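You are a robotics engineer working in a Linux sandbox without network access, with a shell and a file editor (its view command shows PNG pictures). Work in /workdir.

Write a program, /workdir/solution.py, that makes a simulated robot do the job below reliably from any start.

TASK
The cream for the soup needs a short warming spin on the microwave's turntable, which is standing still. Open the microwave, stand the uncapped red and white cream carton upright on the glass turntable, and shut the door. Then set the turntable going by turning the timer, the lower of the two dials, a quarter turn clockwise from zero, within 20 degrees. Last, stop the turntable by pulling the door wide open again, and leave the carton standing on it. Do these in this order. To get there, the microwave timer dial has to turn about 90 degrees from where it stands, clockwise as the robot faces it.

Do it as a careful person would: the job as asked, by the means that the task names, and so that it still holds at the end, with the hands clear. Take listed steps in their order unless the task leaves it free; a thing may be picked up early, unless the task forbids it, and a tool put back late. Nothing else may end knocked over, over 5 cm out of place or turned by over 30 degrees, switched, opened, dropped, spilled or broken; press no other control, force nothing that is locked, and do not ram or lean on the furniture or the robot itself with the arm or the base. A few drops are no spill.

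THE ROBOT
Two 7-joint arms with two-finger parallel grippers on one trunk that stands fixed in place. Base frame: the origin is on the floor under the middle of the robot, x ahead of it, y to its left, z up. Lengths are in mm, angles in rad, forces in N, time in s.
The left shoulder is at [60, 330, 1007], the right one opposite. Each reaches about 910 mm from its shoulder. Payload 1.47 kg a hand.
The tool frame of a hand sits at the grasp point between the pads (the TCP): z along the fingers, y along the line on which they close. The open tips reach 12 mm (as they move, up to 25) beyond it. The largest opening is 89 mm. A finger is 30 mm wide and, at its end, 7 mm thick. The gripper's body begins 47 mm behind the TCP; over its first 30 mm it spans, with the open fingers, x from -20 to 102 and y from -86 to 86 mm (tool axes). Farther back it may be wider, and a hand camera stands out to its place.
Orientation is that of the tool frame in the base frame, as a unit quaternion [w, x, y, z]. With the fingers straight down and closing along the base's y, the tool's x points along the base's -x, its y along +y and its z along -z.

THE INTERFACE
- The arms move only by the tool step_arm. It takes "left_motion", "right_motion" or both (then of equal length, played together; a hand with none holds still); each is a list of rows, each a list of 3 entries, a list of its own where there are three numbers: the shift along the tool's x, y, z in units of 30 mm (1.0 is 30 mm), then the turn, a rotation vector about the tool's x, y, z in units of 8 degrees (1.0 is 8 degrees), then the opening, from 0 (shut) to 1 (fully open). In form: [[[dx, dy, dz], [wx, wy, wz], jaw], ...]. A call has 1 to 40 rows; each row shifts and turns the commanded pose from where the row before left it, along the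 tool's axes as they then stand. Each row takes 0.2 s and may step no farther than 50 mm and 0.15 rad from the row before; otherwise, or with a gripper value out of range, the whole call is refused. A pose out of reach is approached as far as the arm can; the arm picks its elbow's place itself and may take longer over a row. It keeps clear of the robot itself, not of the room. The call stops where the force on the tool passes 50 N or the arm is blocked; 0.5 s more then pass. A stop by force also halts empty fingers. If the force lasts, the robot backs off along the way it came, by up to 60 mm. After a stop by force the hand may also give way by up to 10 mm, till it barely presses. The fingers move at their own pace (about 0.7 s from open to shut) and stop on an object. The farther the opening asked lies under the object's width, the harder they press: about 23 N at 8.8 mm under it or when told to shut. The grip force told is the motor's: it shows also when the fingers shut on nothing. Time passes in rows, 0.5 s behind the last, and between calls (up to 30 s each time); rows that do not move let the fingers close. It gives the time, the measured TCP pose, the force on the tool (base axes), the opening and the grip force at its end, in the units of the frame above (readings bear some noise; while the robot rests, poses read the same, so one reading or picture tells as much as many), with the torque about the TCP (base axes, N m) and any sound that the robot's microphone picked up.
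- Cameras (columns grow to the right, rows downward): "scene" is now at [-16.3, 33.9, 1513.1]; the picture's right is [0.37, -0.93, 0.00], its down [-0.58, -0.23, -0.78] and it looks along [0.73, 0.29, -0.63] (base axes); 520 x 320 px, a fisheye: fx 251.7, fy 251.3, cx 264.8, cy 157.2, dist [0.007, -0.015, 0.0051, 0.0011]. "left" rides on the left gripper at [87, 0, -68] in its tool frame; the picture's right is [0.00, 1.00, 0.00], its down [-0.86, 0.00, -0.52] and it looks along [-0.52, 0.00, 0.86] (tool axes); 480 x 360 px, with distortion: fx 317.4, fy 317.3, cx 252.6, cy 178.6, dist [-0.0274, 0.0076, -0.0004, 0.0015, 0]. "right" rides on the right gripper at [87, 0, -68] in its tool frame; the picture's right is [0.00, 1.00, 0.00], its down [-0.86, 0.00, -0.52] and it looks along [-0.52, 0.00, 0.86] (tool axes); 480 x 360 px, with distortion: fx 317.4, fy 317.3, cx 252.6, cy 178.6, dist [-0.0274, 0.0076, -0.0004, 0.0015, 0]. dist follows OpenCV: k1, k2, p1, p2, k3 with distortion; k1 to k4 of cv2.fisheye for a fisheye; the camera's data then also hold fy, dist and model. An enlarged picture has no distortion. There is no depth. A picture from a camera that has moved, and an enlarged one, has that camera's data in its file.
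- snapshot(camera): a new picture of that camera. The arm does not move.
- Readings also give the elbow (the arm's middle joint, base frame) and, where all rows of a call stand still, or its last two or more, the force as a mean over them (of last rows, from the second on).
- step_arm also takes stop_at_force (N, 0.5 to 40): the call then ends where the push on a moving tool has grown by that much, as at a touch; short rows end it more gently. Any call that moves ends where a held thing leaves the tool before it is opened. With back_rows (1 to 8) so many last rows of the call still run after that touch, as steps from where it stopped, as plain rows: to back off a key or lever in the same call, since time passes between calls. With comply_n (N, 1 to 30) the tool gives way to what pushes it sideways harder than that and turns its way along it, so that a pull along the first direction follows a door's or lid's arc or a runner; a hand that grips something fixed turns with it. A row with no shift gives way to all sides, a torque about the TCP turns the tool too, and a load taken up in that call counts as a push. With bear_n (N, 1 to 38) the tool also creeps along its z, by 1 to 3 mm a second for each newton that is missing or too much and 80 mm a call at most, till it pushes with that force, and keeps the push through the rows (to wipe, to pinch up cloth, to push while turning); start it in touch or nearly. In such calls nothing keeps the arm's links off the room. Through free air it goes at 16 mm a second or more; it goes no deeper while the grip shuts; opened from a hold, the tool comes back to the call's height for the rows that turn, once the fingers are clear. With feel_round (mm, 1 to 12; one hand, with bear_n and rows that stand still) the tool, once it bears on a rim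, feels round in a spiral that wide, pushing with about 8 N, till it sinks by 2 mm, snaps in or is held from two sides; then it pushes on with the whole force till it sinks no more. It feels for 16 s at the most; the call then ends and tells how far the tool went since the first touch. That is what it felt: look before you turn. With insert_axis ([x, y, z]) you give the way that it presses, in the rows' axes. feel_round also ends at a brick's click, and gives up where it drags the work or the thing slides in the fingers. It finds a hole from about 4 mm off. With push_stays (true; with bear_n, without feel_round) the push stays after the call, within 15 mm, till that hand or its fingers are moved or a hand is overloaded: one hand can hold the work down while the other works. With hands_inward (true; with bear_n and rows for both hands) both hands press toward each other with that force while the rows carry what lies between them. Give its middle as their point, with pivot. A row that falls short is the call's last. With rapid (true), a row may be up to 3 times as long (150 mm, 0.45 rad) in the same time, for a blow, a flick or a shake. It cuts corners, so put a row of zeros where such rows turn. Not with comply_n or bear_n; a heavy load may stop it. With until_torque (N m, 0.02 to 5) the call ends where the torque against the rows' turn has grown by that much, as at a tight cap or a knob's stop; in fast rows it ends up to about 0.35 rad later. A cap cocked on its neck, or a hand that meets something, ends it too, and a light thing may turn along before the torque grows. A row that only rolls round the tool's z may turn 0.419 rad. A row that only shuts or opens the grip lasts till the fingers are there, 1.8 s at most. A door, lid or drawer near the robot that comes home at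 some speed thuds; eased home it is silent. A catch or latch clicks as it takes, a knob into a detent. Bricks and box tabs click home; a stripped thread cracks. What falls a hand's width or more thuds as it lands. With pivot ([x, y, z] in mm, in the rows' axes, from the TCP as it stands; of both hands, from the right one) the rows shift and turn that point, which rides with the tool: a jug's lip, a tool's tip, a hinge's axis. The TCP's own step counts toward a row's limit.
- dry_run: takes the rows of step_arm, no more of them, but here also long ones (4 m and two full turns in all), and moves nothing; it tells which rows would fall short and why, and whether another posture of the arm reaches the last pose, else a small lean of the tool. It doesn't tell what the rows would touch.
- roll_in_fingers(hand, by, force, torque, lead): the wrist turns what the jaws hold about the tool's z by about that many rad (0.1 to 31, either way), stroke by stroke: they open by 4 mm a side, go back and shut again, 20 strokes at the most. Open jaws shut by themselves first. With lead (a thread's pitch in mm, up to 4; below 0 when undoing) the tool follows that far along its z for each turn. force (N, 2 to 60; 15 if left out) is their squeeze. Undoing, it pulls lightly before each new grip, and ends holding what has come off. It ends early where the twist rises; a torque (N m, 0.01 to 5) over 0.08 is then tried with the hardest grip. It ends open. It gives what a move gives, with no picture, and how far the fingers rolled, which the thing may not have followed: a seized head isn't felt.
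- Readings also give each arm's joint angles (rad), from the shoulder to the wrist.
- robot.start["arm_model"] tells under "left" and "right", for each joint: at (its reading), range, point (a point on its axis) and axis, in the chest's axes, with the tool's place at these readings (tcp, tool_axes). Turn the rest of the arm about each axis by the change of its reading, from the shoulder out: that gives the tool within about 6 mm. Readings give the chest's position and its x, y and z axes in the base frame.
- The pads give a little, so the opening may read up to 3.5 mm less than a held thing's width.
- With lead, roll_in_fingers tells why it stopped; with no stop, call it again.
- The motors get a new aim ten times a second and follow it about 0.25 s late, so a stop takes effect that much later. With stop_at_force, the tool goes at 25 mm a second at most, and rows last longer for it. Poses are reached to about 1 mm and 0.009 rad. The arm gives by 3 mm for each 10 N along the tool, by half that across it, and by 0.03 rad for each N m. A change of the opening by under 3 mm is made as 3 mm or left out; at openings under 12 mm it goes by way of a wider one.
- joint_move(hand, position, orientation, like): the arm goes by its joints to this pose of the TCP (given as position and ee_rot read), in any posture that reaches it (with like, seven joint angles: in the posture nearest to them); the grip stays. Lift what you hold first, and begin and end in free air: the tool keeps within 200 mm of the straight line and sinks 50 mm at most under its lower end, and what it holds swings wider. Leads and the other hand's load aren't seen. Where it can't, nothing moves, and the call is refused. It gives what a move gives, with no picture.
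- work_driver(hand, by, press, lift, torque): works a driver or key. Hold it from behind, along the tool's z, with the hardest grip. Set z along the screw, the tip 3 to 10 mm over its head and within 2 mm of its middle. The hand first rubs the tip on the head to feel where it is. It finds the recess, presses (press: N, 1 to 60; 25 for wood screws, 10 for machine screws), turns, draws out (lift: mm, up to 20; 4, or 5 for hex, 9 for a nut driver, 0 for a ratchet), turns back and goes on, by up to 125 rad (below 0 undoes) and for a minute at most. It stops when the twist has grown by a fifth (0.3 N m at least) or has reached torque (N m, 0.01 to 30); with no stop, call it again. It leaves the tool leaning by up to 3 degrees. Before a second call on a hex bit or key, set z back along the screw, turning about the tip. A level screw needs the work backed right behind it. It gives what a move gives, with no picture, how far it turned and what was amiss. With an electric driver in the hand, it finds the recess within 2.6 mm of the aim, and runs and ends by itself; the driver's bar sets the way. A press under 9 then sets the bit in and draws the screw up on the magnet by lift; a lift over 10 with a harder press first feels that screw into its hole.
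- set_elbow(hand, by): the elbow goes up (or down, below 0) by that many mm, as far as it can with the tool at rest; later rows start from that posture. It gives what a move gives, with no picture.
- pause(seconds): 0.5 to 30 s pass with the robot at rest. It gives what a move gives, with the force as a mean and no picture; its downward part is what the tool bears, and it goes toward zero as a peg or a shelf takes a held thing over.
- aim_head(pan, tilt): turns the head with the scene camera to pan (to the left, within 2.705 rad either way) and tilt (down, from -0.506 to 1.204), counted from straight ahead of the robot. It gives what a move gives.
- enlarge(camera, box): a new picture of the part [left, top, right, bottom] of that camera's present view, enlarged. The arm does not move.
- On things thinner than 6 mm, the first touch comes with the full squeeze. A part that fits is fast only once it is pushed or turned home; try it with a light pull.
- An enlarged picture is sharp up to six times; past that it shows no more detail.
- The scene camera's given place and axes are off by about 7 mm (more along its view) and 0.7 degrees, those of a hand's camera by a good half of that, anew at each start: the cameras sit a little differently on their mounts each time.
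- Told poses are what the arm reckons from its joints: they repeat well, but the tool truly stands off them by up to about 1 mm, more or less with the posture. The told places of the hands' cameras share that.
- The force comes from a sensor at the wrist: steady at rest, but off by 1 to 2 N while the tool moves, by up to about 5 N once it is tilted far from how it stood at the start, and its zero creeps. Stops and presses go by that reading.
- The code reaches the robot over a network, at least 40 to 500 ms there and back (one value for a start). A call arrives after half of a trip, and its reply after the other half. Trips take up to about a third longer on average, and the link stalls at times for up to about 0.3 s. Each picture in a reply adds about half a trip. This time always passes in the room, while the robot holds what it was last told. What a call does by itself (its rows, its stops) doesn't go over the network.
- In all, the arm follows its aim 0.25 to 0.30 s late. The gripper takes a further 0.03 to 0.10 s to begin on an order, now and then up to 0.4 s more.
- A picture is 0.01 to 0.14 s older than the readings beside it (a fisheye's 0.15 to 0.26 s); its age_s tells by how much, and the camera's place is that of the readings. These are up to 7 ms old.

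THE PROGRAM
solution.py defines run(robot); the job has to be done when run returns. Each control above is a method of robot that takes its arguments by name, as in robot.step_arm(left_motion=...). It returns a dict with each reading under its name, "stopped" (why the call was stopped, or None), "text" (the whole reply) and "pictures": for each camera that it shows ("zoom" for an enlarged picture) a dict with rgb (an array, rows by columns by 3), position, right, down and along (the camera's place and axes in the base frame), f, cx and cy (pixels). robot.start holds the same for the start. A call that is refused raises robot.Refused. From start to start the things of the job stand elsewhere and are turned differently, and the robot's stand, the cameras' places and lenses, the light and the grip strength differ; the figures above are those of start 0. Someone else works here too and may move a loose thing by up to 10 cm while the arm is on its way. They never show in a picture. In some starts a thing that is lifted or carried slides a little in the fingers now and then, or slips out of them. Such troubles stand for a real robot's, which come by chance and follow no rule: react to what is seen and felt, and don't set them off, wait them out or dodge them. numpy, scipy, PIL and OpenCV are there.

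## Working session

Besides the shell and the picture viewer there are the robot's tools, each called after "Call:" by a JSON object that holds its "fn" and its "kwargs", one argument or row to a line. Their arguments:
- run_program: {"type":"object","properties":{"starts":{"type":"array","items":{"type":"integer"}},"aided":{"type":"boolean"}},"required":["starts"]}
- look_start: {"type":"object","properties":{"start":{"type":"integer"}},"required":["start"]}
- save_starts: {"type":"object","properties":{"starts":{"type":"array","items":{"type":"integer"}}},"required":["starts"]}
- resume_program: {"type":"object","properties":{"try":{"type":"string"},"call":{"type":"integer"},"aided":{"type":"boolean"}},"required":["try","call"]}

Start 0 reads:
clock: 0.0
left_position: [332.8, 206.7, 1244.0]
left_ee_rot: [-0.001, -0.001, 1.0, 0.001]
left_ft_force: [0.0, 0.0, 0.0]
left_wrist_torque: [0.0, 0.0, 0.0]
left_finger_gap: 88.9
left_finger_force: 0.2
left_joint angles: [1.29, -0.511, -0.494, 1.606, -0.257, 1.984, -2.393]
left_elbow: [55.1, 436.1, 1285.1]
right_position: [370.2, -127.2, 1189.9]
right_ee_rot: [0.0, 0.0, 1.0, 0.0]
right_ft_force: [0.0, 0.0, 0.0]
right_wrist_torque: [0.0, 0.0, 0.0]
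right_finger_gap: 88.9
right_finger_force: 0.0
right_joint angles: [1.052, -0.304, -0.361, 1.681, -0.108, 1.745, -2.454]
right_elbow: [55.9, -375.0, 1300.9]
chest position: [-0.1, -0.0, 1007.1]
chest axes: [[1.0, 0.0, 0.0], [0.0, 1.0, 0.0], [0.0, 0.0, 1.0]]
head pan, tilt: [0.377, 0.675]
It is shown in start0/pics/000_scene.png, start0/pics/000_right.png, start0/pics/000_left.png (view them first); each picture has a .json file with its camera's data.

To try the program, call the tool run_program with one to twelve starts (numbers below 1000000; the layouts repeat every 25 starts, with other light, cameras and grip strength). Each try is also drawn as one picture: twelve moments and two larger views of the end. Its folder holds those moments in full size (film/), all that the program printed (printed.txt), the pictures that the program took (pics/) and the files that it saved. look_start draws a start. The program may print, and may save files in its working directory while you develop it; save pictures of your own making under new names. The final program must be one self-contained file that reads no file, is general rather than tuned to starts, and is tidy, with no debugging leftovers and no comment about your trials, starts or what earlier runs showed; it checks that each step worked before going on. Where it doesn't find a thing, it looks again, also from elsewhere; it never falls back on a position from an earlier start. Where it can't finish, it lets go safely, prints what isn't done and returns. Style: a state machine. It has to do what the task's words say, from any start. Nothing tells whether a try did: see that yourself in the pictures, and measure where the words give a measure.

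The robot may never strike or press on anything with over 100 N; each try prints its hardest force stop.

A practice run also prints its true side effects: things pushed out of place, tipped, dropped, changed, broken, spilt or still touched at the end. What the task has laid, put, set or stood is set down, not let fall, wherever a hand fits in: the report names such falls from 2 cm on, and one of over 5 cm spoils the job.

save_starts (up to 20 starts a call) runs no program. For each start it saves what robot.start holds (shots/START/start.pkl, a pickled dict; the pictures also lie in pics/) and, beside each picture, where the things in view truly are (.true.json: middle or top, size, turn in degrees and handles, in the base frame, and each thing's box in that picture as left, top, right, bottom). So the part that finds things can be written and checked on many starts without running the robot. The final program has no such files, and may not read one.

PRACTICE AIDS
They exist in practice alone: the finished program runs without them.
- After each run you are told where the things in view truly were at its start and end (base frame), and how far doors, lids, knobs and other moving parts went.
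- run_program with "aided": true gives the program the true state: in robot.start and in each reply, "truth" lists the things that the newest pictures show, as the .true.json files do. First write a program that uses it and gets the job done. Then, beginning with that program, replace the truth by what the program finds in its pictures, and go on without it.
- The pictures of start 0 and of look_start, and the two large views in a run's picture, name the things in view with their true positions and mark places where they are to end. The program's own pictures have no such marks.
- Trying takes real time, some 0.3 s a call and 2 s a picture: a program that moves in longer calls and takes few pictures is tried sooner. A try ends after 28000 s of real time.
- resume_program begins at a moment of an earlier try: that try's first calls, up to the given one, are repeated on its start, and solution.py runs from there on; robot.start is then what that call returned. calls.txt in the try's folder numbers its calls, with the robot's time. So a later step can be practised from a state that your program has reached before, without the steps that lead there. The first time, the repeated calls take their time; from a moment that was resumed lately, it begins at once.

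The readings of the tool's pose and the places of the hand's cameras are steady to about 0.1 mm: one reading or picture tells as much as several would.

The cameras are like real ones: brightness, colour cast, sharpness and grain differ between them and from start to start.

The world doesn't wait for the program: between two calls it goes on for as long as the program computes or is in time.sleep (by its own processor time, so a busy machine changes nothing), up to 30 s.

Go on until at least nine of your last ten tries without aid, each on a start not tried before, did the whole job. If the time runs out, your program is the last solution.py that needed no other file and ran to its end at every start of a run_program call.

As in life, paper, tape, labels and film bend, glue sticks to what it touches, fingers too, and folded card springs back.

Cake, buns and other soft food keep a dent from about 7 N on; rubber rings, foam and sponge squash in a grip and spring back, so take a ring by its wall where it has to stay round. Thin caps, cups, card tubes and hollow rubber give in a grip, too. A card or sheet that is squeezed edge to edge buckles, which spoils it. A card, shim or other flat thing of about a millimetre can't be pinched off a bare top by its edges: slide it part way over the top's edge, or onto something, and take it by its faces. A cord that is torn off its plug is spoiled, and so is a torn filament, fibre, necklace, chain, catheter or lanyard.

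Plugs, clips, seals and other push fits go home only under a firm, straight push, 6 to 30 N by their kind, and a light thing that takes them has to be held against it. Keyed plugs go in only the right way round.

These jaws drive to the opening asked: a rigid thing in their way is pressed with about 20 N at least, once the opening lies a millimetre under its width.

```bash
cd /workdir; ls -laR . | head -50; cat start0/pics/*.json; nproc; free -g; python3 -c "import cv2, scipy, numpy; print(cv2.__version__, scipy.__version__, numpy.__version__)"; python3 --version
```

```text
.:
total 16
drwxr-xr-x  4 agent agent 4096 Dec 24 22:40 .
drwxr-xr-x 22 root  root  4096 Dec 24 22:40 ..
drwxr-xr-x  2 agent agent 4096 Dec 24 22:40 pics
drwxr-xr-x  3 agent agent 4096 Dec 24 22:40 start0

./pics:
total 8
drwxr-xr-x 2 agent agent 4096 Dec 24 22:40 .
drwxr-xr-x 4 agent agent 4096 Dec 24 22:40 ..

./start0:
total 12
drwxr-xr-x 3 agent agent 4096 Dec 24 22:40 .
drwxr-xr-x 4 agent agent 4096 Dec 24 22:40 ..
drwxr-xr-x 2 agent agent 4096 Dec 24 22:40 pics

./start0/pics:
total 808
drwxr-xr-x 2 agent agent   4096 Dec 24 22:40 .
drwxr-xr-x 3 agent agent   4096 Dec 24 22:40 ..
-rw-r--r-- 1 agent agent    271 Jan  1  1970 000_left.json
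-rw-r--r-- 1 agent agent 284002 Jan  1  1970 000_left.png
-rw-r--r-- 1 agent agent    275 Jan  1  1970 000_right.json
-rw-r--r-- 1 agent agent 272985 Jan  1  1970 000_right.png
-rw-r--r-- 1 agent agent    266 Jan  1  1970 000_scene.json
-rw-r--r-- 1 agent agent 245331 Jan  1  1970 000_scene.png
{"position": [245.2, 206.9, 1311.4], "right": [-0.0021, 1.0, 0.0004], "down": [0.8567, 0.0016, 0.5159], "along": [0.5159, 0.0014, -0.8567], "f": 317.4, "cx": 252.6, "cy": 178.6, "fy": 317.3, "dist": [-0.0274, 0.0076, -0.0004, 0.0015, 0], "model": "radial", "age_s": 0.04}{"position": [283.3, -127.5, 1257.0], "right": [-0.0004, 1.0, -0.0006], "down": [0.8561, 0.0007, 0.5169], "along": [0.5169, -0.0003, -0.8561], "f": 317.4, "cx": 252.6, "cy": 178.6, "fy": 317.3, "dist": [-0.0274, 0.0076, -0.0004, 0.0015, 0], "model": "radial", "age_s": 0.036}{"position": [-16.3, 33.9, 1513.1], "right": [0.3677, -0.93, 0.0], "down": [-0.5815, -0.2299, -0.7804], "along": [0.7257, 0.2869, -0.6253], "f": 251.7, "cx": 264.8, "cy": 157.2, "fy": 251.3, "dist": [0.007, -0.015, 0.0051, 0.0011], "model": "fisheye", "age_s": 0.22}2
               total        used        free      shared  buff/cache   available
Mem:               3           0           3           0           0           3
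Swap:              0           0           0
4.12.0 1.16.1 2.3.5
Python 3.13.15
```

View /workdir/start0/pics/000_scene.png

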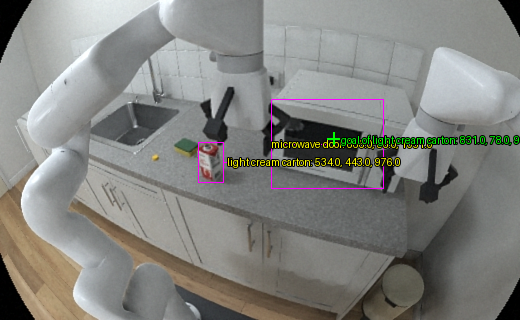

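View /workdir/start0/pics/000_right.png

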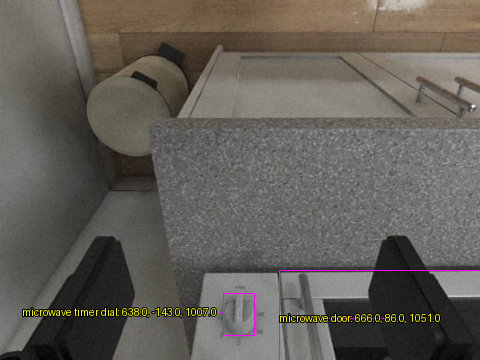

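View /workdir/start0/pics/000_left.png

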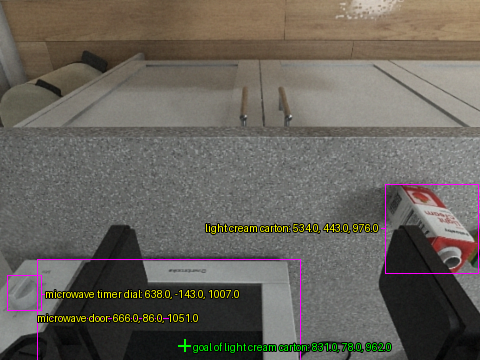

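Call:
{"fn": "save_starts", "kwargs": {
  "starts": [0,1,2,3,4,5,6,7,8,9,10,11,12,13,14]
}}

```text
shots/0: start.pkl, pics/000_scene.true.json, pics/000_right.true.json, pics/000_left.true.json
shots/1: start.pkl, pics/000_scene.true.json, pics/000_right.true.json, pics/000_left.true.json
shots/2: start.pkl, pics/000_scene.true.json, pics/000_right.true.json, pics/000_left.true.json
shots/3: start.pkl, pics/000_scene.true.json, pics/000_right.true.json, pics/000_left.true.json
shots/4: start.pkl, pics/000_scene.true.json, pics/000_right.true.json, pics/000_left.true.json
shots/5: start.pkl, pics/000_scene.true.json, pics/000_right.true.json, pics/000_left.true.json
shots/6: start.pkl, pics/000_scene.true.json, pics/000_right.true.json, pics/000_left.true.json
shots/7: start.pkl, pics/000_scene.true.json, pics/000_right.true.json, pics/000_left.true.json
shots/8: start.pkl, pics/000_scene.true.json, pics/000_right.true.json, pics/000_left.true.json
shots/9: start.pkl, pics/000_scene.true.json, pics/000_right.true.json, pics/000_left.true.json
shots/10: start.pkl, pics/000_scene.true.json, pics/000_right.true.json, pics/000_left.true.json
shots/11: start.pkl, pics/000_scene.true.json, pics/000_right.true.json, pics/000_left.true.json
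shots/12: start.pkl, pics/000_scene.true.json, pics/000_right.true.json, pics/000_left.true.json
shots/13: start.pkl, pics/000_scene.true.json, pics/000_right.true.json, pics/000_left.true.json
shots/14: start.pkl, pics/000_scene.true.json, pics/000_right.true.json, pics/000_left.true.json
```

```bash
cd /workdir; ls -R shots/0; cat shots/0/pics/*.true.json; python3 -c "
import pickle
s=pickle.load(open('shots/0/start.pkl','rb'))
for k,v in s.items():
    if k=='pictures':
        for c,p in v.items():
            print(c,{a:(b if a!='rgb' else b.shape) for a,b in p.items()})
    else: print(repr(k),repr(v))
"
```

```text
shots/0:
pics
start.pkl

shots/0/pics:
000_left.json
000_left.png
000_left.true.json
000_right.json
000_right.png
000_right.true.json
000_scene.json
000_scene.png
000_scene.true.json
{"time_s": 0.0, "things": [{"name": "microwave door", "centre": [666.0, 86.0, 1051.0], "handles": [[614.0, -59.0, 1051.0]], "moves": "turns", "axis": [0.0, 0.0, -1.0], "pivot": [652.0, 258.0, 1045.0], "now": 0.0, "shut_open": [0.0, 100.0], "box": [37, 259, 300, 371]}, {"name": "light cream carton", "centre": [534.0, 443.0, 976.0], "size": [57.0, 57.0, 133.0], "yaw": -101.0, "tilt": 0, "foot_top_z": [910.0, 1043.0], "box": [385, 184, 478, 273]}, {"name": "microwave plate", "top": [831.0, 78.0, 962.0], "size": [197.0, 197.0], "yaw": -90.0}, {"name": "microwave timer dial", "centre": [638.0, -143.0, 1007.0], "handles": [[638.0, -143.0, 1007.0]], "moves": "turns", "axis": [1.0, 0.0, 0.0], "pivot": [652.0, -143.0, 1007.0], "now": 0.0, "shut_open": [0.0, 300.0], "box": [7, 275, 41, 310]}]}{"time_s": 0.0, "things": [{"name": "microwave door", "centre": [666.0, 86.0, 1051.0], "handles": [[614.0, -59.0, 1051.0]], "moves": "turns", "axis": [0.0, 0.0, -1.0], "pivot": [652.0, 258.0,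 1045.0], "now": 0.0, "shut_open": [0.0, 100.0], "box": [279, 270, 510, 371]}, {"name": "light cream carton", "centre": [534.0, 443.0, 976.0], "size": [57.0, 57.0, 133.0], "yaw": -101.0, "tilt": 0, "foot_top_z": [910.0, 1043.0]}, {"name": "microwave plate", "top": [831.0, 78.0, 962.0], "size": [197.0, 197.0], "yaw": -90.0}, {"name": "microwave timer dial", "centre": [638.0, -143.0, 1007.0], "handles": [[638.0, -143.0, 1007.0]], "moves": "turns", "axis": [1.0, 0.0, 0.0], "pivot": [652.0, -143.0, 1007.0], "now": 0.0, "shut_open": [0.0, 300.0], "box": [223, 293, 254, 335]}]}{"time_s": 0.0, "things": [{"name": "microwave door", "centre": [666.0, 86.0, 1051.0], "handles": [[614.0, -59.0, 1051.0]], "moves": "turns", "axis": [0.0, 0.0, -1.0], "pivot": [652.0, 258.0, 1045.0], "now": 0.0, "shut_open": [0.0, 100.0], "box": [271, 99, 383, 188]}, {"name": "light cream carton", "centre": [534.0, 443.0, 976.0], "size": [57.0, 57.0, 133.0], "yaw": -101.0, "tilt": 0, "foot_top_z": [910.0, 1043.0], "box": [198, 142, 223, 182]}, {"name": "microwave plate", "top": [831.0, 78.0, 962.0], "size": [197.0, 197.0], "yaw": -90.0}, {"name": "microwave timer dial", "centre": [638.0, -143.0, 1007.0], "handles": [[638.0, -143.0, 1007.0]], "moves": "turns", "axis": [1.0, 0.0, 0.0], "pivot": [652.0, -143.0, 1007.0], "now": 0.0, "shut_open": [0.0, 300.0]}]}'stopped' None
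'text' 'clock: 0.0\nleft_position: [332.8, 206.7, 1244.0]\nleft_ee_rot: [-0.001, -0.001, 1.0, 0.001]\nleft_ft_force: [0.0, 0.0, 0.0]\nleft_wrist_torque: [0.0, 0.0, 0.0]\nleft_finger_gap: 88.9\nleft_finger_force: 0.2\nleft_joint angles: [1.29, -0.511, -0.494, 1.606, -0.257, 1.984, -2.393]\nleft_elbow: [55.1, 436.1, 1285.1]\nright_position: [370.2, -127.2, 1189.9]\nright_ee_rot: [0.0, 0.0, 1.0, 0.0]\nright_ft_force: [0.0, 0.0, 0.0]\nright_wrist_torque: [0.0, 0.0, 0.0]\nright_finger_gap: 88.9\nright_finger_force: 0.0\nright_joint angles: [1.052, -0.304, -0.361, 1.681, -0.108, 1.745, -2.454]\nright_elbow: [55.9, -375.0, 1300.9]\nchest position: [-0.1, -0.0, 1007.1]\nchest axes: [[1.0, 0.0, 0.0], [0.0, 1.0, 0.0], [0.0, 0.0, 1.0]]\nhead pan, tilt: [0.377, 0.675]'
'clock' 0.0
'left_position' [332.8, 206.7, 1244.0]
'left_ee_rot' [-0.001, -0.001, 1.0, 0.001]
'left_ft_force' [0.0, 0.0, 0.0]
'left_wrist_torque' [0.0, 0.0, 0.0]
'left_finger_gap' 88.9
'left_finger_force' 0.2
'left_joint angles' [1.29, -0.511, -0.494, 1.606, -0.257, 1.984, -2.393]
'left_elbow' [55.1, 436.1, 1285.1]
'right_position' [370.2, -127.2, 1189.9]
'right_ee_rot' [0.0, 0.0, 1.0, 0.0]
'right_ft_force' [0.0, 0.0, 0.0]
'right_wrist_torque' [0.0, 0.0, 0.0]
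'right_finger_gap' 88.9
'right_finger_force' 0.0
'right_joint angles' [1.052, -0.304, -0.361, 1.681, -0.108, 1.745, -2.454]
'right_elbow' [55.9, -375.0, 1300.9]
'chest position' [-0.1, -0.0, 1007.1]
'chest axes' [[1.0, 0.0, 0.0], [0.0, 1.0, 0.0], [0.0, 0.0, 1.0]]
'head pan, tilt' [0.377, 0.675]
scene {'position': array([ -16.3,   33.9, 1513.1]), 'right': array([ 0.3677, -0.93  ,  0.    ]), 'down': array([-0.5815, -0.2299, -0.7804]), 'along': array([ 0.7257,  0.2869, -0.6253]), 'f': 251.7, 'cx': 264.8, 'cy': 157.2, 'fy': 251.3, 'dist': array([ 0.007 , -0.015 ,  0.0051,  0.0011]), 'model': 'fisheye', 'age_s': 0.22, 'rgb': (320, 520, 3)}
right {'position': array([ 283.3, -127.5, 1257. ]), 'right': array([-4.e-04,  1.e+00, -6.e-04]), 'down': array([8.561e-01, 7.000e-04, 5.169e-01]), 'along': array([ 5.169e-01, -3.000e-04, -8.561e-01]), 'f': 317.4, 'cx': 252.6, 'cy': 178.6, 'fy': 317.3, 'dist': array([-0.0274,  0.0076, -0.0004,  0.0015,  0.    ]), 'model': 'radial', 'age_s': 0.036, 'rgb': (360, 480, 3)}
left {'position': array([ 245.2,  206.9, 1311.4]), 'right': array([-2.1e-03,  1.0e+00,  4.0e-04]), 'down': array([0.8567, 0.0016, 0.5159]), 'along': array([ 0.5159,  0.0014, -0.8567]), 'f': 317.4, 'cx': 252.6, 'cy': 178.6, 'fy': 317.3, 'dist': array([-0.0274,  0.0076, -0.0004,  0.0015,  0.    ]), 'model': 'radial', 'age_s': 0.04, 'rgb': (360, 480, 3)}
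'arm_model' {'left': {'at': [1.2898, -0.51156, -0.49445, 1.605, -0.25656, 1.98496, -2.39372], 'range': [[-3.05433, 3.05433], [-2.02458, 2.05949], [-3.05433, 3.05433], [-0.05236, 3.15905], [-3.05433, 3.05433], [-1.65806, 3.10669], [-3.05433, 3.05433]], 'point': [[60.0, 330.0, 0.0], [60.0, 330.0, 0.0], [20.2, 467.8, 255.5], [55.3, 436.0, 278.1], [277.1, 257.9, 484.1], [277.1, 257.9, 484.1], [332.8, 206.5, 386.9]], 'axis': [[0.0, 0.0, -1.0], [0.9608, 0.2773, 0.0], [0.1357, -0.4703, -0.872], [0.731, 0.6417, -0.2323], [-0.6731, 0.6216, -0.4007], [0.6784, 0.7347, 0.0002], [0.0012, -0.0014, 1.0]], 'slides': [False, False, False, False, False, False, False], 'tcp': [332.7, 206.7, 237.1], 'tool_axes': [[-1.0, -0.0023, 0.0012], [-0.0023, 1.0, 0.0014], [-0.0012, 0.0014, -1.0]]}, 'right': {'at': [1.05278, -0.30421, -0.36146, 1.68058, -0.10769, 1.74585, -2.45446], 'range': [[-3.05433, 3.05433], [-2.02458, 2.05949], [-3.05433, 3.05433], [-0.05236, 3.15905], [-3.05433, 3.05433], [-1.65806, 3.10669], [-3.05433, 3.05433]], 'point': [[60.0, -330.0, 0.0], [60.0, -330.0, 0.0], [16.5, -406.3, 279.5], [55.9, -374.7, 294.3], [311.4, -175.6, 429.7], [311.4, -175.6, 429.7], [370.1, -127.3, 332.7]], 'axis': [[0.0, 0.0, 1.0], [-0.8688, 0.4951, 0.0], [-0.1483, -0.2602, 0.9541], [-0.6456, 0.7563, 0.1059], [0.7609, 0.6251, 0.174], [-0.6349, 0.7726, 0.0002], [-0.0003, 0.0, -1.0]], 'slides': [False, False, False, False, False, False, False], 'tcp': [370.1, -127.3, 182.9], 'tool_axes': [[-1.0, -0.0007, 0.0003], [-0.0007, 1.0, 0.0], [-0.0003, 0.0, -1.0]]}}
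```

```bash
cd /workdir; cat > tt.py <<'E'
import pickle,json,glob,numpy as np
for i in range(25):
    try: s=pickle.load(open(f'shots/{i}/start.pkl','rb'))
    except: continue
    t=json.load(open(f'shots/{i}/pics/000_scene.true.json'))
    print(i,'L',s['left_position'],'R',s['right_position'],s['chest position'],s['head pan, tilt'])
    for th in t['things']:
        print('    ',{k:v for k,v in th.items() if k not in('moves','box','now','shut_open')})
E
python3 tt.py
python3 -c "
from PIL import Image
W=Image.new('RGB',(520*3,320*5))
for i in range(15):
    W.paste(Image.open(f'shots/{i}/pics/000_scene.png'),(520*(i%3),320*(i//3)))
W.save('m.png')"
```

```text
0 L [332.8, 206.7, 1244.0] R [370.2, -127.2, 1189.9] [-0.1, -0.0, 1007.1] [0.377, 0.675]
     {'name': 'microwave door', 'centre': [666.0, 86.0, 1051.0], 'handles': [[614.0, -59.0, 1051.0]], 'axis': [0.0, 0.0, -1.0], 'pivot': [652.0, 258.0, 1045.0]}
     {'name': 'light cream carton', 'centre': [534.0, 443.0, 976.0], 'size': [57.0, 57.0, 133.0], 'yaw': -101.0, 'tilt': 0, 'foot_top_z': [910.0, 1043.0]}
     {'name': 'microwave plate', 'top': [831.0, 78.0, 962.0], 'size': [197.0, 197.0], 'yaw': -90.0}
     {'name': 'microwave timer dial', 'centre': [638.0, -143.0, 1007.0], 'handles': [[638.0, -143.0, 1007.0]], 'axis': [1.0, 0.0, 0.0], 'pivot': [652.0, -143.0, 1007.0]}
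1 L [356.1, 164.6, 1225.0] R [300.8, -109.7, 1275.4] [0.1, 0.0, 1007.0] [0.148, 0.908]
     {'name': 'microwave door', 'centre': [666.0, 36.0, 1051.0], 'handles': [[614.0, -109.0, 1051.0]], 'axis': [0.0, 0.0, -1.0], 'pivot': [652.0, 208.0, 1045.0]}
     {'name': 'light cream carton', 'centre': [540.0, 327.0, 976.0], 'size': [57.0, 57.0, 133.0], 'yaw': -39.0, 'tilt': 0, 'foot_top_z': [910.0, 1043.0]}
     {'name': 'microwave plate', 'top': [831.0, 28.0, 962.0], 'size': [197.0, 197.0], 'yaw': -90.0}
     {'name': 'microwave timer dial', 'centre': [638.0, -193.0, 1007.0], 'handles': [[638.0, -193.0, 1007.0]], 'axis': [1.0, 0.0, 0.0], 'pivot': [652.0, -193.0, 1007.0]}
     {'name': 'microwave power dial', 'centre': [638.0, -193.0, 1104.0], 'handles': [[638.0, -193.0, 1104.0]], 'axis': [1.0, 0.0, 0.0], 'pivot': [652.0, -193.0, 1104.0]}
2 L [349.5, 176.4, 1209.3] R [369.9, -128.5, 1249.3] [-0.2, -0.1, 1007.1] [0.45, 0.611]
     {'name': 'microwave door', 'centre': [666.0, 36.0, 1051.0], 'handles': [[614.0, -109.0, 1051.0]], 'axis': [0.0, 0.0, -1.0], 'pivot': [652.0, 208.0, 1045.0]}
     {'name': 'light cream carton', 'centre': [639.0, 439.0, 976.0], 'size': [57.0, 57.0, 133.0], 'yaw': 151.0, 'tilt': 0, 'foot_top_z': [910.0, 1043.0]}
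     {'name': 'microwave timer dial', 'centre': [638.0, -193.0, 1007.0], 'handles': [[638.0, -193.0, 1007.0]], 'axis': [1.0, 0.0, 0.0], 'pivot': [652.0, -193.0, 1007.0]}
     {'name': 'microwave power dial', 'centre': [638.0, -193.0, 1104.0], 'handles': [[638.0, -193.0, 1104.0]], 'axis': [1.0, 0.0, 0.0], 'pivot': [652.0, -193.0, 1104.0]}
3 L [344.5, 186.1, 1190.2] R [300.0, -112.2, 1269.4] [0.2, -0.1, 1006.8] [-0.04, 0.48]
     {'name': 'microwave door', 'centre': [616.0, 36.0, 1051.0], 'handles': [[564.0, -109.0, 1051.0]], 'axis': [0.0, 0.0, -1.0], 'pivot': [602.0, 208.0, 1045.0]}
     {'name': 'light cream carton', 'centre': [454.0, 351.0, 976.0], 'size': [57.0, 57.0, 133.0], 'yaw': 149.0, 'tilt': 0, 'foot_top_z': [910.0, 1043.0]}
     {'name': 'microwave timer dial', 'centre': [588.0, -193.0, 1007.0], 'handles': [[588.0, -193.0, 1007.0]], 'axis': [1.0, 0.0, 0.0], 'pivot': [602.0, -193.0, 1007.0]}
     {'name': 'microwave power dial', 'centre': [588.0, -193.0, 1104.0], 'handles': [[588.0, -193.0, 1104.0]], 'axis': [1.0, 0.0, 0.0], 'pivot': [602.0, -193.0, 1104.0]}
4 L [311.3, 75.0, 1280.6] R [349.4, -175.6, 1226.3] [0.0, 0.0, 1007.2] [-0.311, 0.597]
     {'name': 'microwave door', 'centre': [666.0, -64.0, 1051.0], 'handles': [[614.0, -209.0, 1051.0]], 'axis': [0.0, 0.0, -1.0], 'pivot': [652.0, 108.0, 1045.0]}
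     {'name': 'light cream carton', 'centre': [553.0, 220.0, 976.0], 'size': [57.0, 57.0, 133.0], 'yaw': -31.0, 'tilt': 0, 'foot_top_z': [910.0, 1043.0]}
     {'name': 'microwave timer dial', 'centre': [638.0, -293.0, 1007.0], 'handles': [[638.0, -293.0, 1007.0]], 'axis': [1.0, 0.0, 0.0], 'pivot': [652.0, -293.0, 1007.0]}
     {'name': 'microwave power dial', 'centre': [638.0, -293.0, 1104.0], 'handles': [[638.0, -293.0, 1104.0]], 'axis': [1.0, 0.0, 0.0], 'pivot': [652.0, -293.0, 1104.0]}
5 L [374.6, 112.0, 1195.8] R [319.4, -226.8, 1241.8] [-0.1, 0.1, 1006.9] [-0.028, 0.709]
     {'name': 'microwave door', 'centre': [666.0, -64.0, 1051.0], 'handles': [[614.0, -209.0, 1051.0]], 'axis': [0.0, 0.0, -1.0], 'pivot': [652.0, 108.0, 1045.0]}
     {'name': 'light cream carton', 'centre': [577.0, 292.0, 976.0], 'size': [57.0, 57.0, 133.0], 'yaw': 69.0, 'tilt': 0, 'foot_top_z': [910.0, 1043.0]}
     {'name': 'microwave timer dial', 'centre': [639.0, -293.0, 1007.0], 'handles': [[638.0, -293.0, 1007.0]], 'axis': [1.0, 0.0, 0.0], 'pivot': [652.0, -293.0, 1007.0]}
     {'name': 'microwave power dial', 'centre': [639.0, -293.0, 1104.0], 'handles': [[638.0, -293.0, 1104.0]], 'axis': [1.0, 0.0, 0.0], 'pivot': [652.0, -293.0, 1104.0]}
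6 L [346.4, 182.1, 1227.5] R [359.9, -154.2, 1245.4] [-0.1, -0.0, 1007.0] [0.295, 0.436]
     {'name': 'microwave door', 'centre': [616.0, 36.0, 1051.0], 'handles': [[564.0, -109.0, 1051.0]], 'axis': [0.0, 0.0, -1.0], 'pivot': [602.0, 208.0, 1045.0]}
     {'name': 'light cream carton', 'centre': [562.0, 436.0, 976.0], 'size': [57.0, 57.0, 133.0], 'yaw': 172.0, 'tilt': 0, 'foot_top_z': [910.0, 1043.0]}
     {'name': 'microwave plate', 'top': [781.0, 28.0, 962.0], 'size': [197.0, 197.0], 'yaw': -90.0}
     {'name': 'microwave timer dial', 'centre': [588.0, -193.0, 1007.0], 'handles': [[588.0, -193.0, 1007.0]], 'axis': [1.0, 0.0, 0.0], 'pivot': [602.0, -193.0, 1007.0]}
     {'name': 'microwave power dial', 'centre': [588.0, -193.0, 1104.0], 'handles': [[588.0, -193.0, 1104.0]], 'axis': [1.0, 0.0, 0.0], 'pivot': [602.0, -193.0, 1104.0]}
7 L [367.7, 134.0, 1230.6] R [308.3, -86.6, 1284.8] [-0.0, -0.0, 1006.9] [0.333, 0.911]
     {'name': 'microwave door', 'centre': [666.0, 36.0, 1051.0], 'handles': [[614.0, -109.0, 1051.0]], 'axis': [0.0, 0.0, -1.0], 'pivot': [652.0, 208.0, 1045.0]}
     {'name': 'light cream carton', 'centre': [592.0, 332.0, 976.0], 'size': [57.0, 57.0, 133.0], 'yaw': 68.0, 'tilt': 0, 'foot_top_z': [910.0, 1043.0]}
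     {'name': 'microwave plate', 'top': [831.0, 28.0, 962.0], 'size': [197.0, 197.0], 'yaw': -90.0}
     {'name': 'microwave timer dial', 'centre': [638.0, -193.0, 1007.0], 'handles': [[638.0, -193.0, 1007.0]], 'axis': [1.0, 0.0, 0.0], 'pivot': [652.0, -193.0, 1007.0]}
     {'name': 'microwave power dial', 'centre': [638.0, -193.0, 1104.0], 'handles': [[638.0, -193.0, 1104.0]], 'axis': [1.0, 0.0, 0.0], 'pivot': [652.0, -193.0, 1104.0]}
8 L [352.5, 170.4, 1258.0] R [375.7, -112.1, 1209.7] [0.1, 0.1, 1007.1] [-0.04, 0.888]
     {'name': 'microwave door', 'centre': [616.0, 36.0, 1051.0], 'handles': [[564.0, -109.0, 1051.0]], 'axis': [0.0, 0.0, -1.0], 'pivot': [602.0, 208.0, 1045.0]}
     {'name': 'light cream carton', 'centre': [463.0, 317.0, 976.0], 'size': [57.0, 57.0, 133.0], 'yaw': 157.0, 'tilt': 0, 'foot_top_z': [910.0, 1043.0]}
     {'name': 'microwave timer dial', 'centre': [589.0, -193.0, 1007.0], 'handles': [[588.0, -193.0, 1007.0]], 'axis': [1.0, 0.0, 0.0], 'pivot': [602.0, -193.0, 1007.0]}
     {'name': 'microwave power dial', 'centre': [589.0, -193.0, 1104.0], 'handles': [[588.0, -193.0, 1104.0]], 'axis': [1.0, 0.0, 0.0], 'pivot': [602.0, -193.0, 1104.0]}
9 L [313.0, 70.4, 1253.4] R [286.6, -143.4, 1288.5] [-0.0, 0.1, 1007.1] [0.052, 0.363]
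     {'name': 'microwave door', 'centre': [666.0, -64.0, 1051.0], 'handles': [[614.0, -209.0, 1051.0]], 'axis': [0.0, 0.0, -1.0], 'pivot': [652.0, 108.0, 1045.0]}
     {'name': 'light cream carton', 'centre': [593.0, 366.0, 976.0], 'size': [57.0, 57.0, 133.0], 'yaw': 68.0, 'tilt': 0, 'foot_top_z': [910.0, 1043.0]}
     {'name': 'microwave timer dial', 'centre': [638.0, -293.0, 1007.0], 'handles': [[638.0, -293.0, 1007.0]], 'axis': [1.0, 0.0, 0.0], 'pivot': [652.0, -293.0, 1007.0]}
     {'name': 'microwave power dial', 'centre': [638.0, -293.0, 1104.0], 'handles': [[638.0, -293.0, 1104.0]], 'axis': [1.0, 0.0, 0.0], 'pivot': [652.0, -293.0, 1104.0]}
10 L [356.1, 163.7, 1262.0] R [294.9, -125.1, 1263.5] [-0.0, -0.0, 1006.9] [-0.096, 0.97]
     {'name': 'microwave door', 'centre': [616.0, -14.0, 1051.0], 'handles': [[564.0, -159.0, 1051.0]], 'axis': [0.0, 0.0, -1.0], 'pivot': [602.0, 158.0, 1045.0]}
     {'name': 'light cream carton', 'centre': [486.0, 304.0, 976.0], 'size': [57.0, 57.0, 133.0], 'yaw': 158.0, 'tilt': 0, 'foot_top_z': [910.0, 1043.0]}
     {'name': 'microwave timer dial', 'centre': [589.0, -243.0, 1007.0], 'handles': [[588.0, -243.0, 1007.0]], 'axis': [1.0, 0.0, 0.0], 'pivot': [602.0, -243.0, 1007.0]}
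     {'name': 'microwave power dial', 'centre': [589.0, -243.0, 1104.0], 'handles': [[588.0, -243.0, 1104.0]], 'axis': [1.0, 0.0, 0.0], 'pivot': [602.0, -243.0, 1104.0]}
11 L [314.9, -62.1, 1216.8] R [349.1, -497.0, 1186.6] [-0.2, 0.1, 1007.2] [-0.286, 0.447]
     {'name': 'microwave door', 'centre': [461.0, -481.0, 1051.0], 'handles': [[322.0, -547.0, 1051.0]], 'axis': [0.0, 0.0, -1.0], 'pivot': [573.0, -349.0, 1045.0]}
     {'name': 'light cream carton', 'centre': [614.0, -110.0, 976.0], 'size': [57.0, 57.0, 133.0], 'yaw': -1.0, 'tilt': 0, 'foot_top_z': [910.0, 1043.0]}
     {'name': 'microwave timer dial', 'centre': [279.0, -624.0, 1007.0], 'handles': [[279.0, -624.0, 1007.0]], 'axis': [0.71, -0.71, 0.0], 'pivot': [289.0, -633.0, 1007.0]}
     {'name': 'microwave power dial', 'centre': [279.0, -624.0, 1104.0], 'handles': [[279.0, -624.0, 1104.0]], 'axis': [0.71, -0.71, 0.0], 'pivot': [289.0, -633.0, 1104.0]}
     {'name': 'microwave turntable', 'centre': [572.0, -604.0, 958.0], 'axis': [0.0, 0.0, 1.0], 'pivot': [572.0, -604.0, 950.0]}
12 L [390.5, -23.8, 1161.2] R [152.3, -608.8, 1236.4] [-0.0, -0.1, 1006.9] [-0.583, 0.668]
     {'name': 'microwave door', 'centre': [496.0, -446.0, 1051.0], 'handles': [[357.0, -511.0, 1051.0]], 'axis': [0.0, 0.0, -1.0], 'pivot': [608.0, -314.0, 1045.0]}
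     {'name': 'light cream carton', 'centre': [612.0, -166.0, 976.0], 'size': [57.0, 57.0, 133.0], 'yaw': -20.0, 'tilt': 0, 'foot_top_z': [910.0, 1043.0]}
     {'name': 'microwave timer dial', 'centre': [314.0, -588.0, 1007.0], 'handles': [[314.0, -588.0, 1007.0]], 'axis': [0.71, -0.71, 0.0], 'pivot': [324.0, -598.0, 1007.0]}
     {'name': 'microwave power dial', 'centre': [314.0, -588.0, 1104.0], 'handles': [[314.0, -588.0, 1104.0]], 'axis': [0.71, -0.71, 0.0], 'pivot': [324.0, -598.0, 1104.0]}
13 L [369.2, 130.0, 1188.9] R [339.5, -195.3, 1257.7] [0.2, 0.1, 1006.9] [-0.257, 0.436]
     {'name': 'microwave door', 'centre': [616.0, -14.0, 1051.0], 'handles': [[564.0, -159.0, 1051.0]], 'axis': [0.0, 0.0, -1.0], 'pivot': [602.0, 158.0, 1045.0]}
     {'name': 'light cream carton', 'centre': [586.0, 256.0, 976.0], 'size': [57.0, 57.0, 133.0], 'yaw': -48.0, 'tilt': 0, 'foot_top_z': [910.0, 1043.0]}
     {'name': 'microwave plate', 'top': [782.0, -22.0, 962.0], 'size': [197.0, 197.0], 'yaw': -90.0}
     {'name': 'microwave timer dial', 'centre': [589.0, -243.0, 1007.0], 'handles': [[588.0, -243.0, 1007.0]], 'axis': [1.0, 0.0, 0.0], 'pivot': [602.0, -243.0, 1007.0]}
     {'name': 'microwave power dial', 'centre': [589.0, -243.0, 1104.0], 'handles': [[588.0, -243.0, 1104.0]], 'axis': [1.0, 0.0, 0.0], 'pivot': [602.0, -243.0, 1104.0]}
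14 L [380.6, 93.0, 1193.3] R [415.5, -285.7, 1203.9] [0.0, 0.2, 1006.9] [0.068, 1.038]
     {'name': 'microwave door', 'centre': [616.0, -114.0, 1051.0], 'handles': [[564.0, -259.0, 1051.0]], 'axis': [0.0, 0.0, -1.0], 'pivot': [602.0, 58.0, 1045.0]}
     {'name': 'light cream carton', 'centre': [554.0, 194.0, 976.0], 'size': [57.0, 57.0, 133.0], 'yaw': -148.0, 'tilt': 0, 'foot_top_z': [910.0, 1043.0]}
     {'name': 'microwave timer dial', 'centre': [589.0, -343.0, 1007.0], 'handles': [[588.0, -343.0, 1007.0]], 'axis': [1.0, 0.0, 0.0], 'pivot': [602.0, -343.0, 1007.0]}
     {'name': 'microwave power dial', 'centre': [589.0, -343.0, 1104.0], 'handles': [[588.0, -343.0, 1104.0]], 'axis': [1.0, 0.0, 0.0], 'pivot': [602.0, -343.0, 1104.0]}
```

View /workdir/m.png

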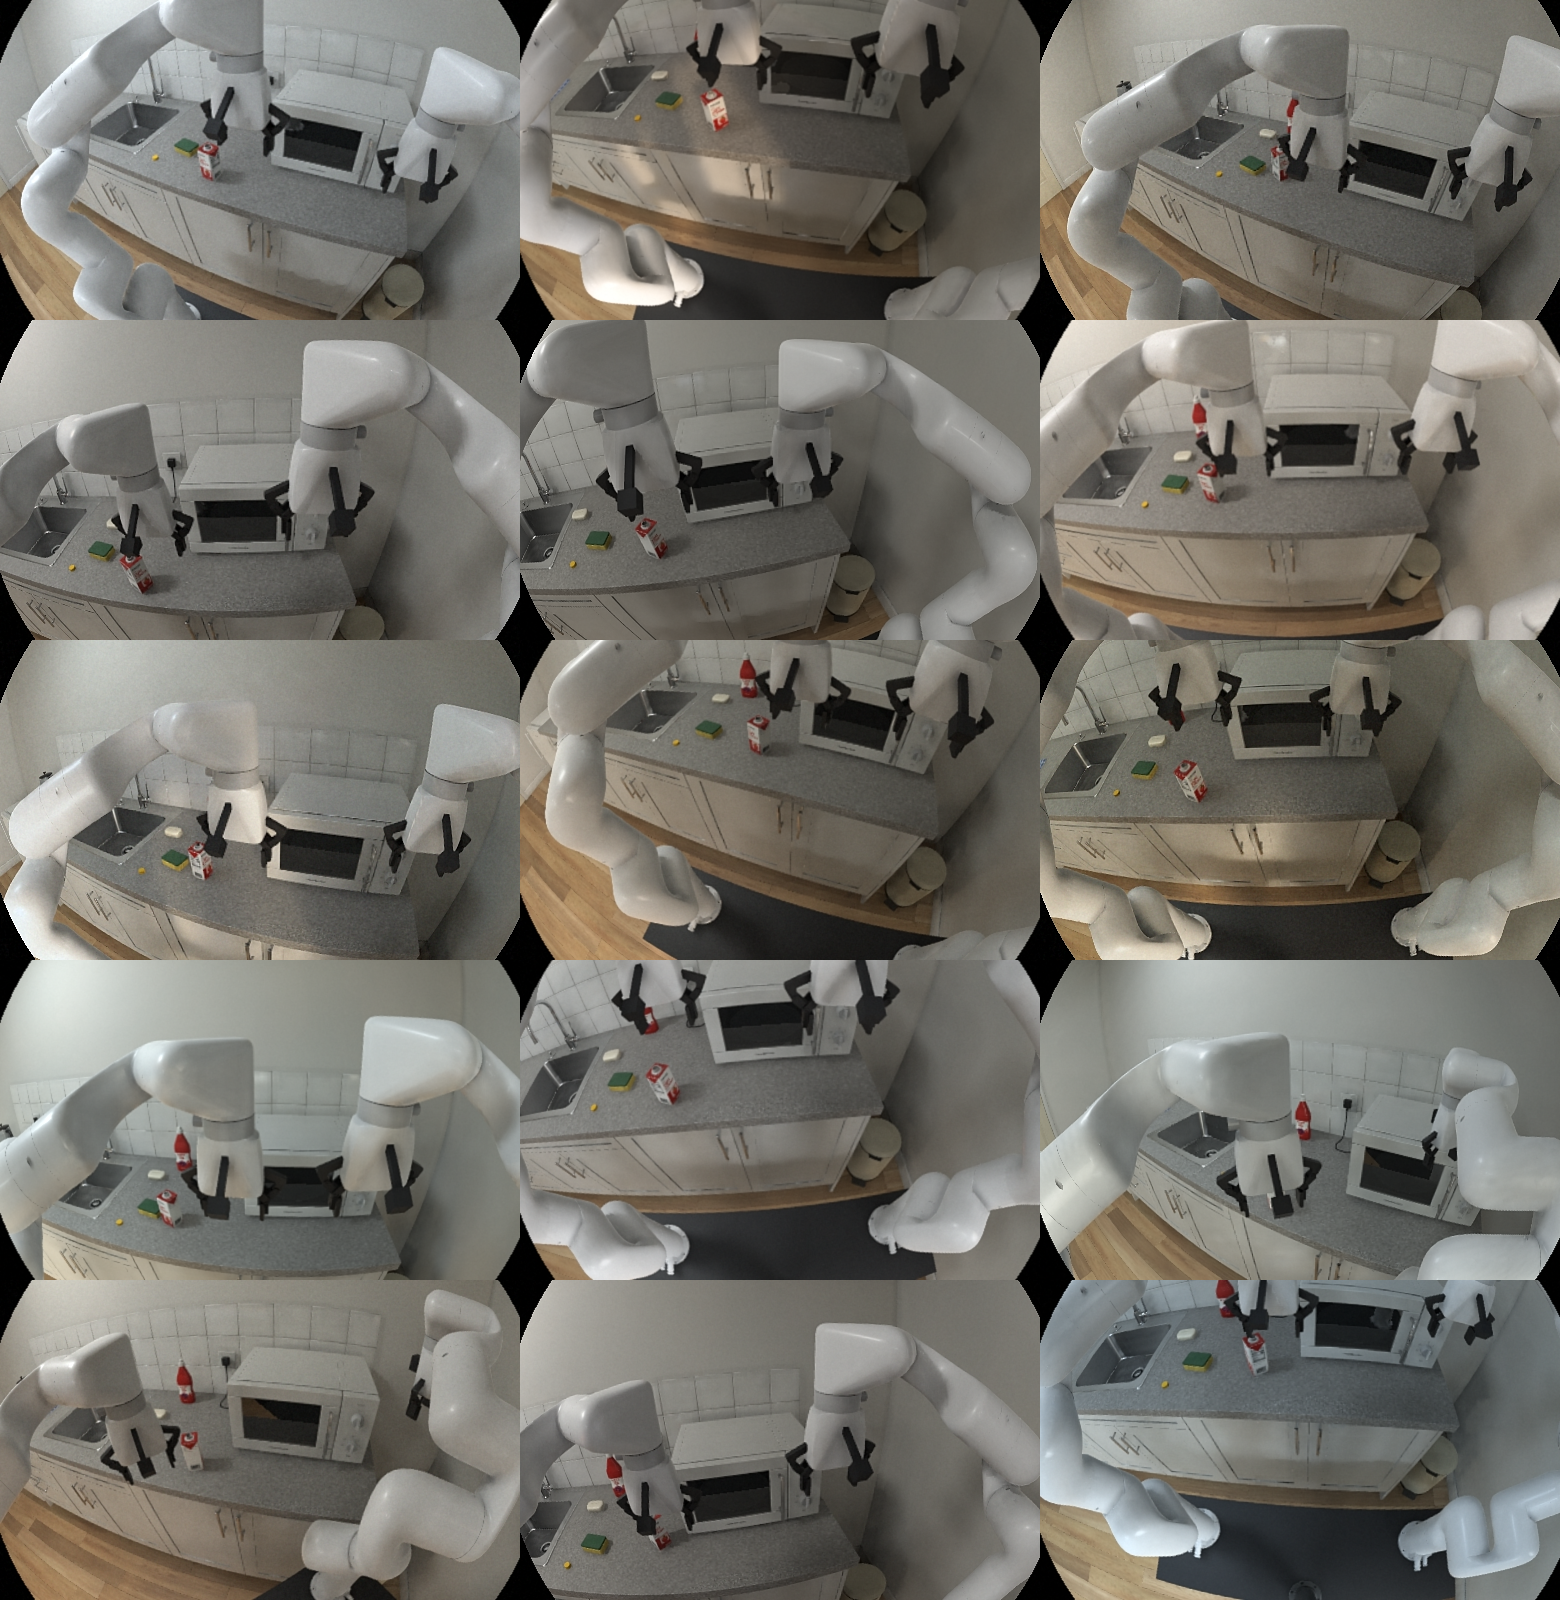

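Call:
{"fn": "save_starts", "kwargs": {
  "starts": [15,16,17,18,19,20,21,22,23,24]
}}

```text
shots/15: start.pkl, pics/000_scene.true.json, pics/000_right.true.json, pics/000_left.true.json
shots/16: start.pkl, pics/000_scene.true.json, pics/000_right.true.json, pics/000_left.true.json
shots/17: start.pkl, pics/000_scene.true.json, pics/000_right.true.json, pics/000_left.true.json
shots/18: start.pkl, pics/000_scene.true.json, pics/000_right.true.json, pics/000_left.true.json
shots/19: start.pkl, pics/000_scene.true.json, pics/000_right.true.json, pics/000_left.true.json
shots/20: start.pkl, pics/000_scene.true.json, pics/000_right.true.json, pics/000_left.true.json
shots/21: start.pkl, pics/000_scene.true.json, pics/000_right.true.json, pics/000_left.true.json
shots/22: start.pkl, pics/000_scene.true.json, pics/000_right.true.json, pics/000_left.true.json
shots/23: start.pkl, pics/000_scene.true.json, pics/000_right.true.json, pics/000_left.true.json
shots/24: start.pkl, pics/000_scene.true.json, pics/000_right.true.json, pics/000_left.true.json
```

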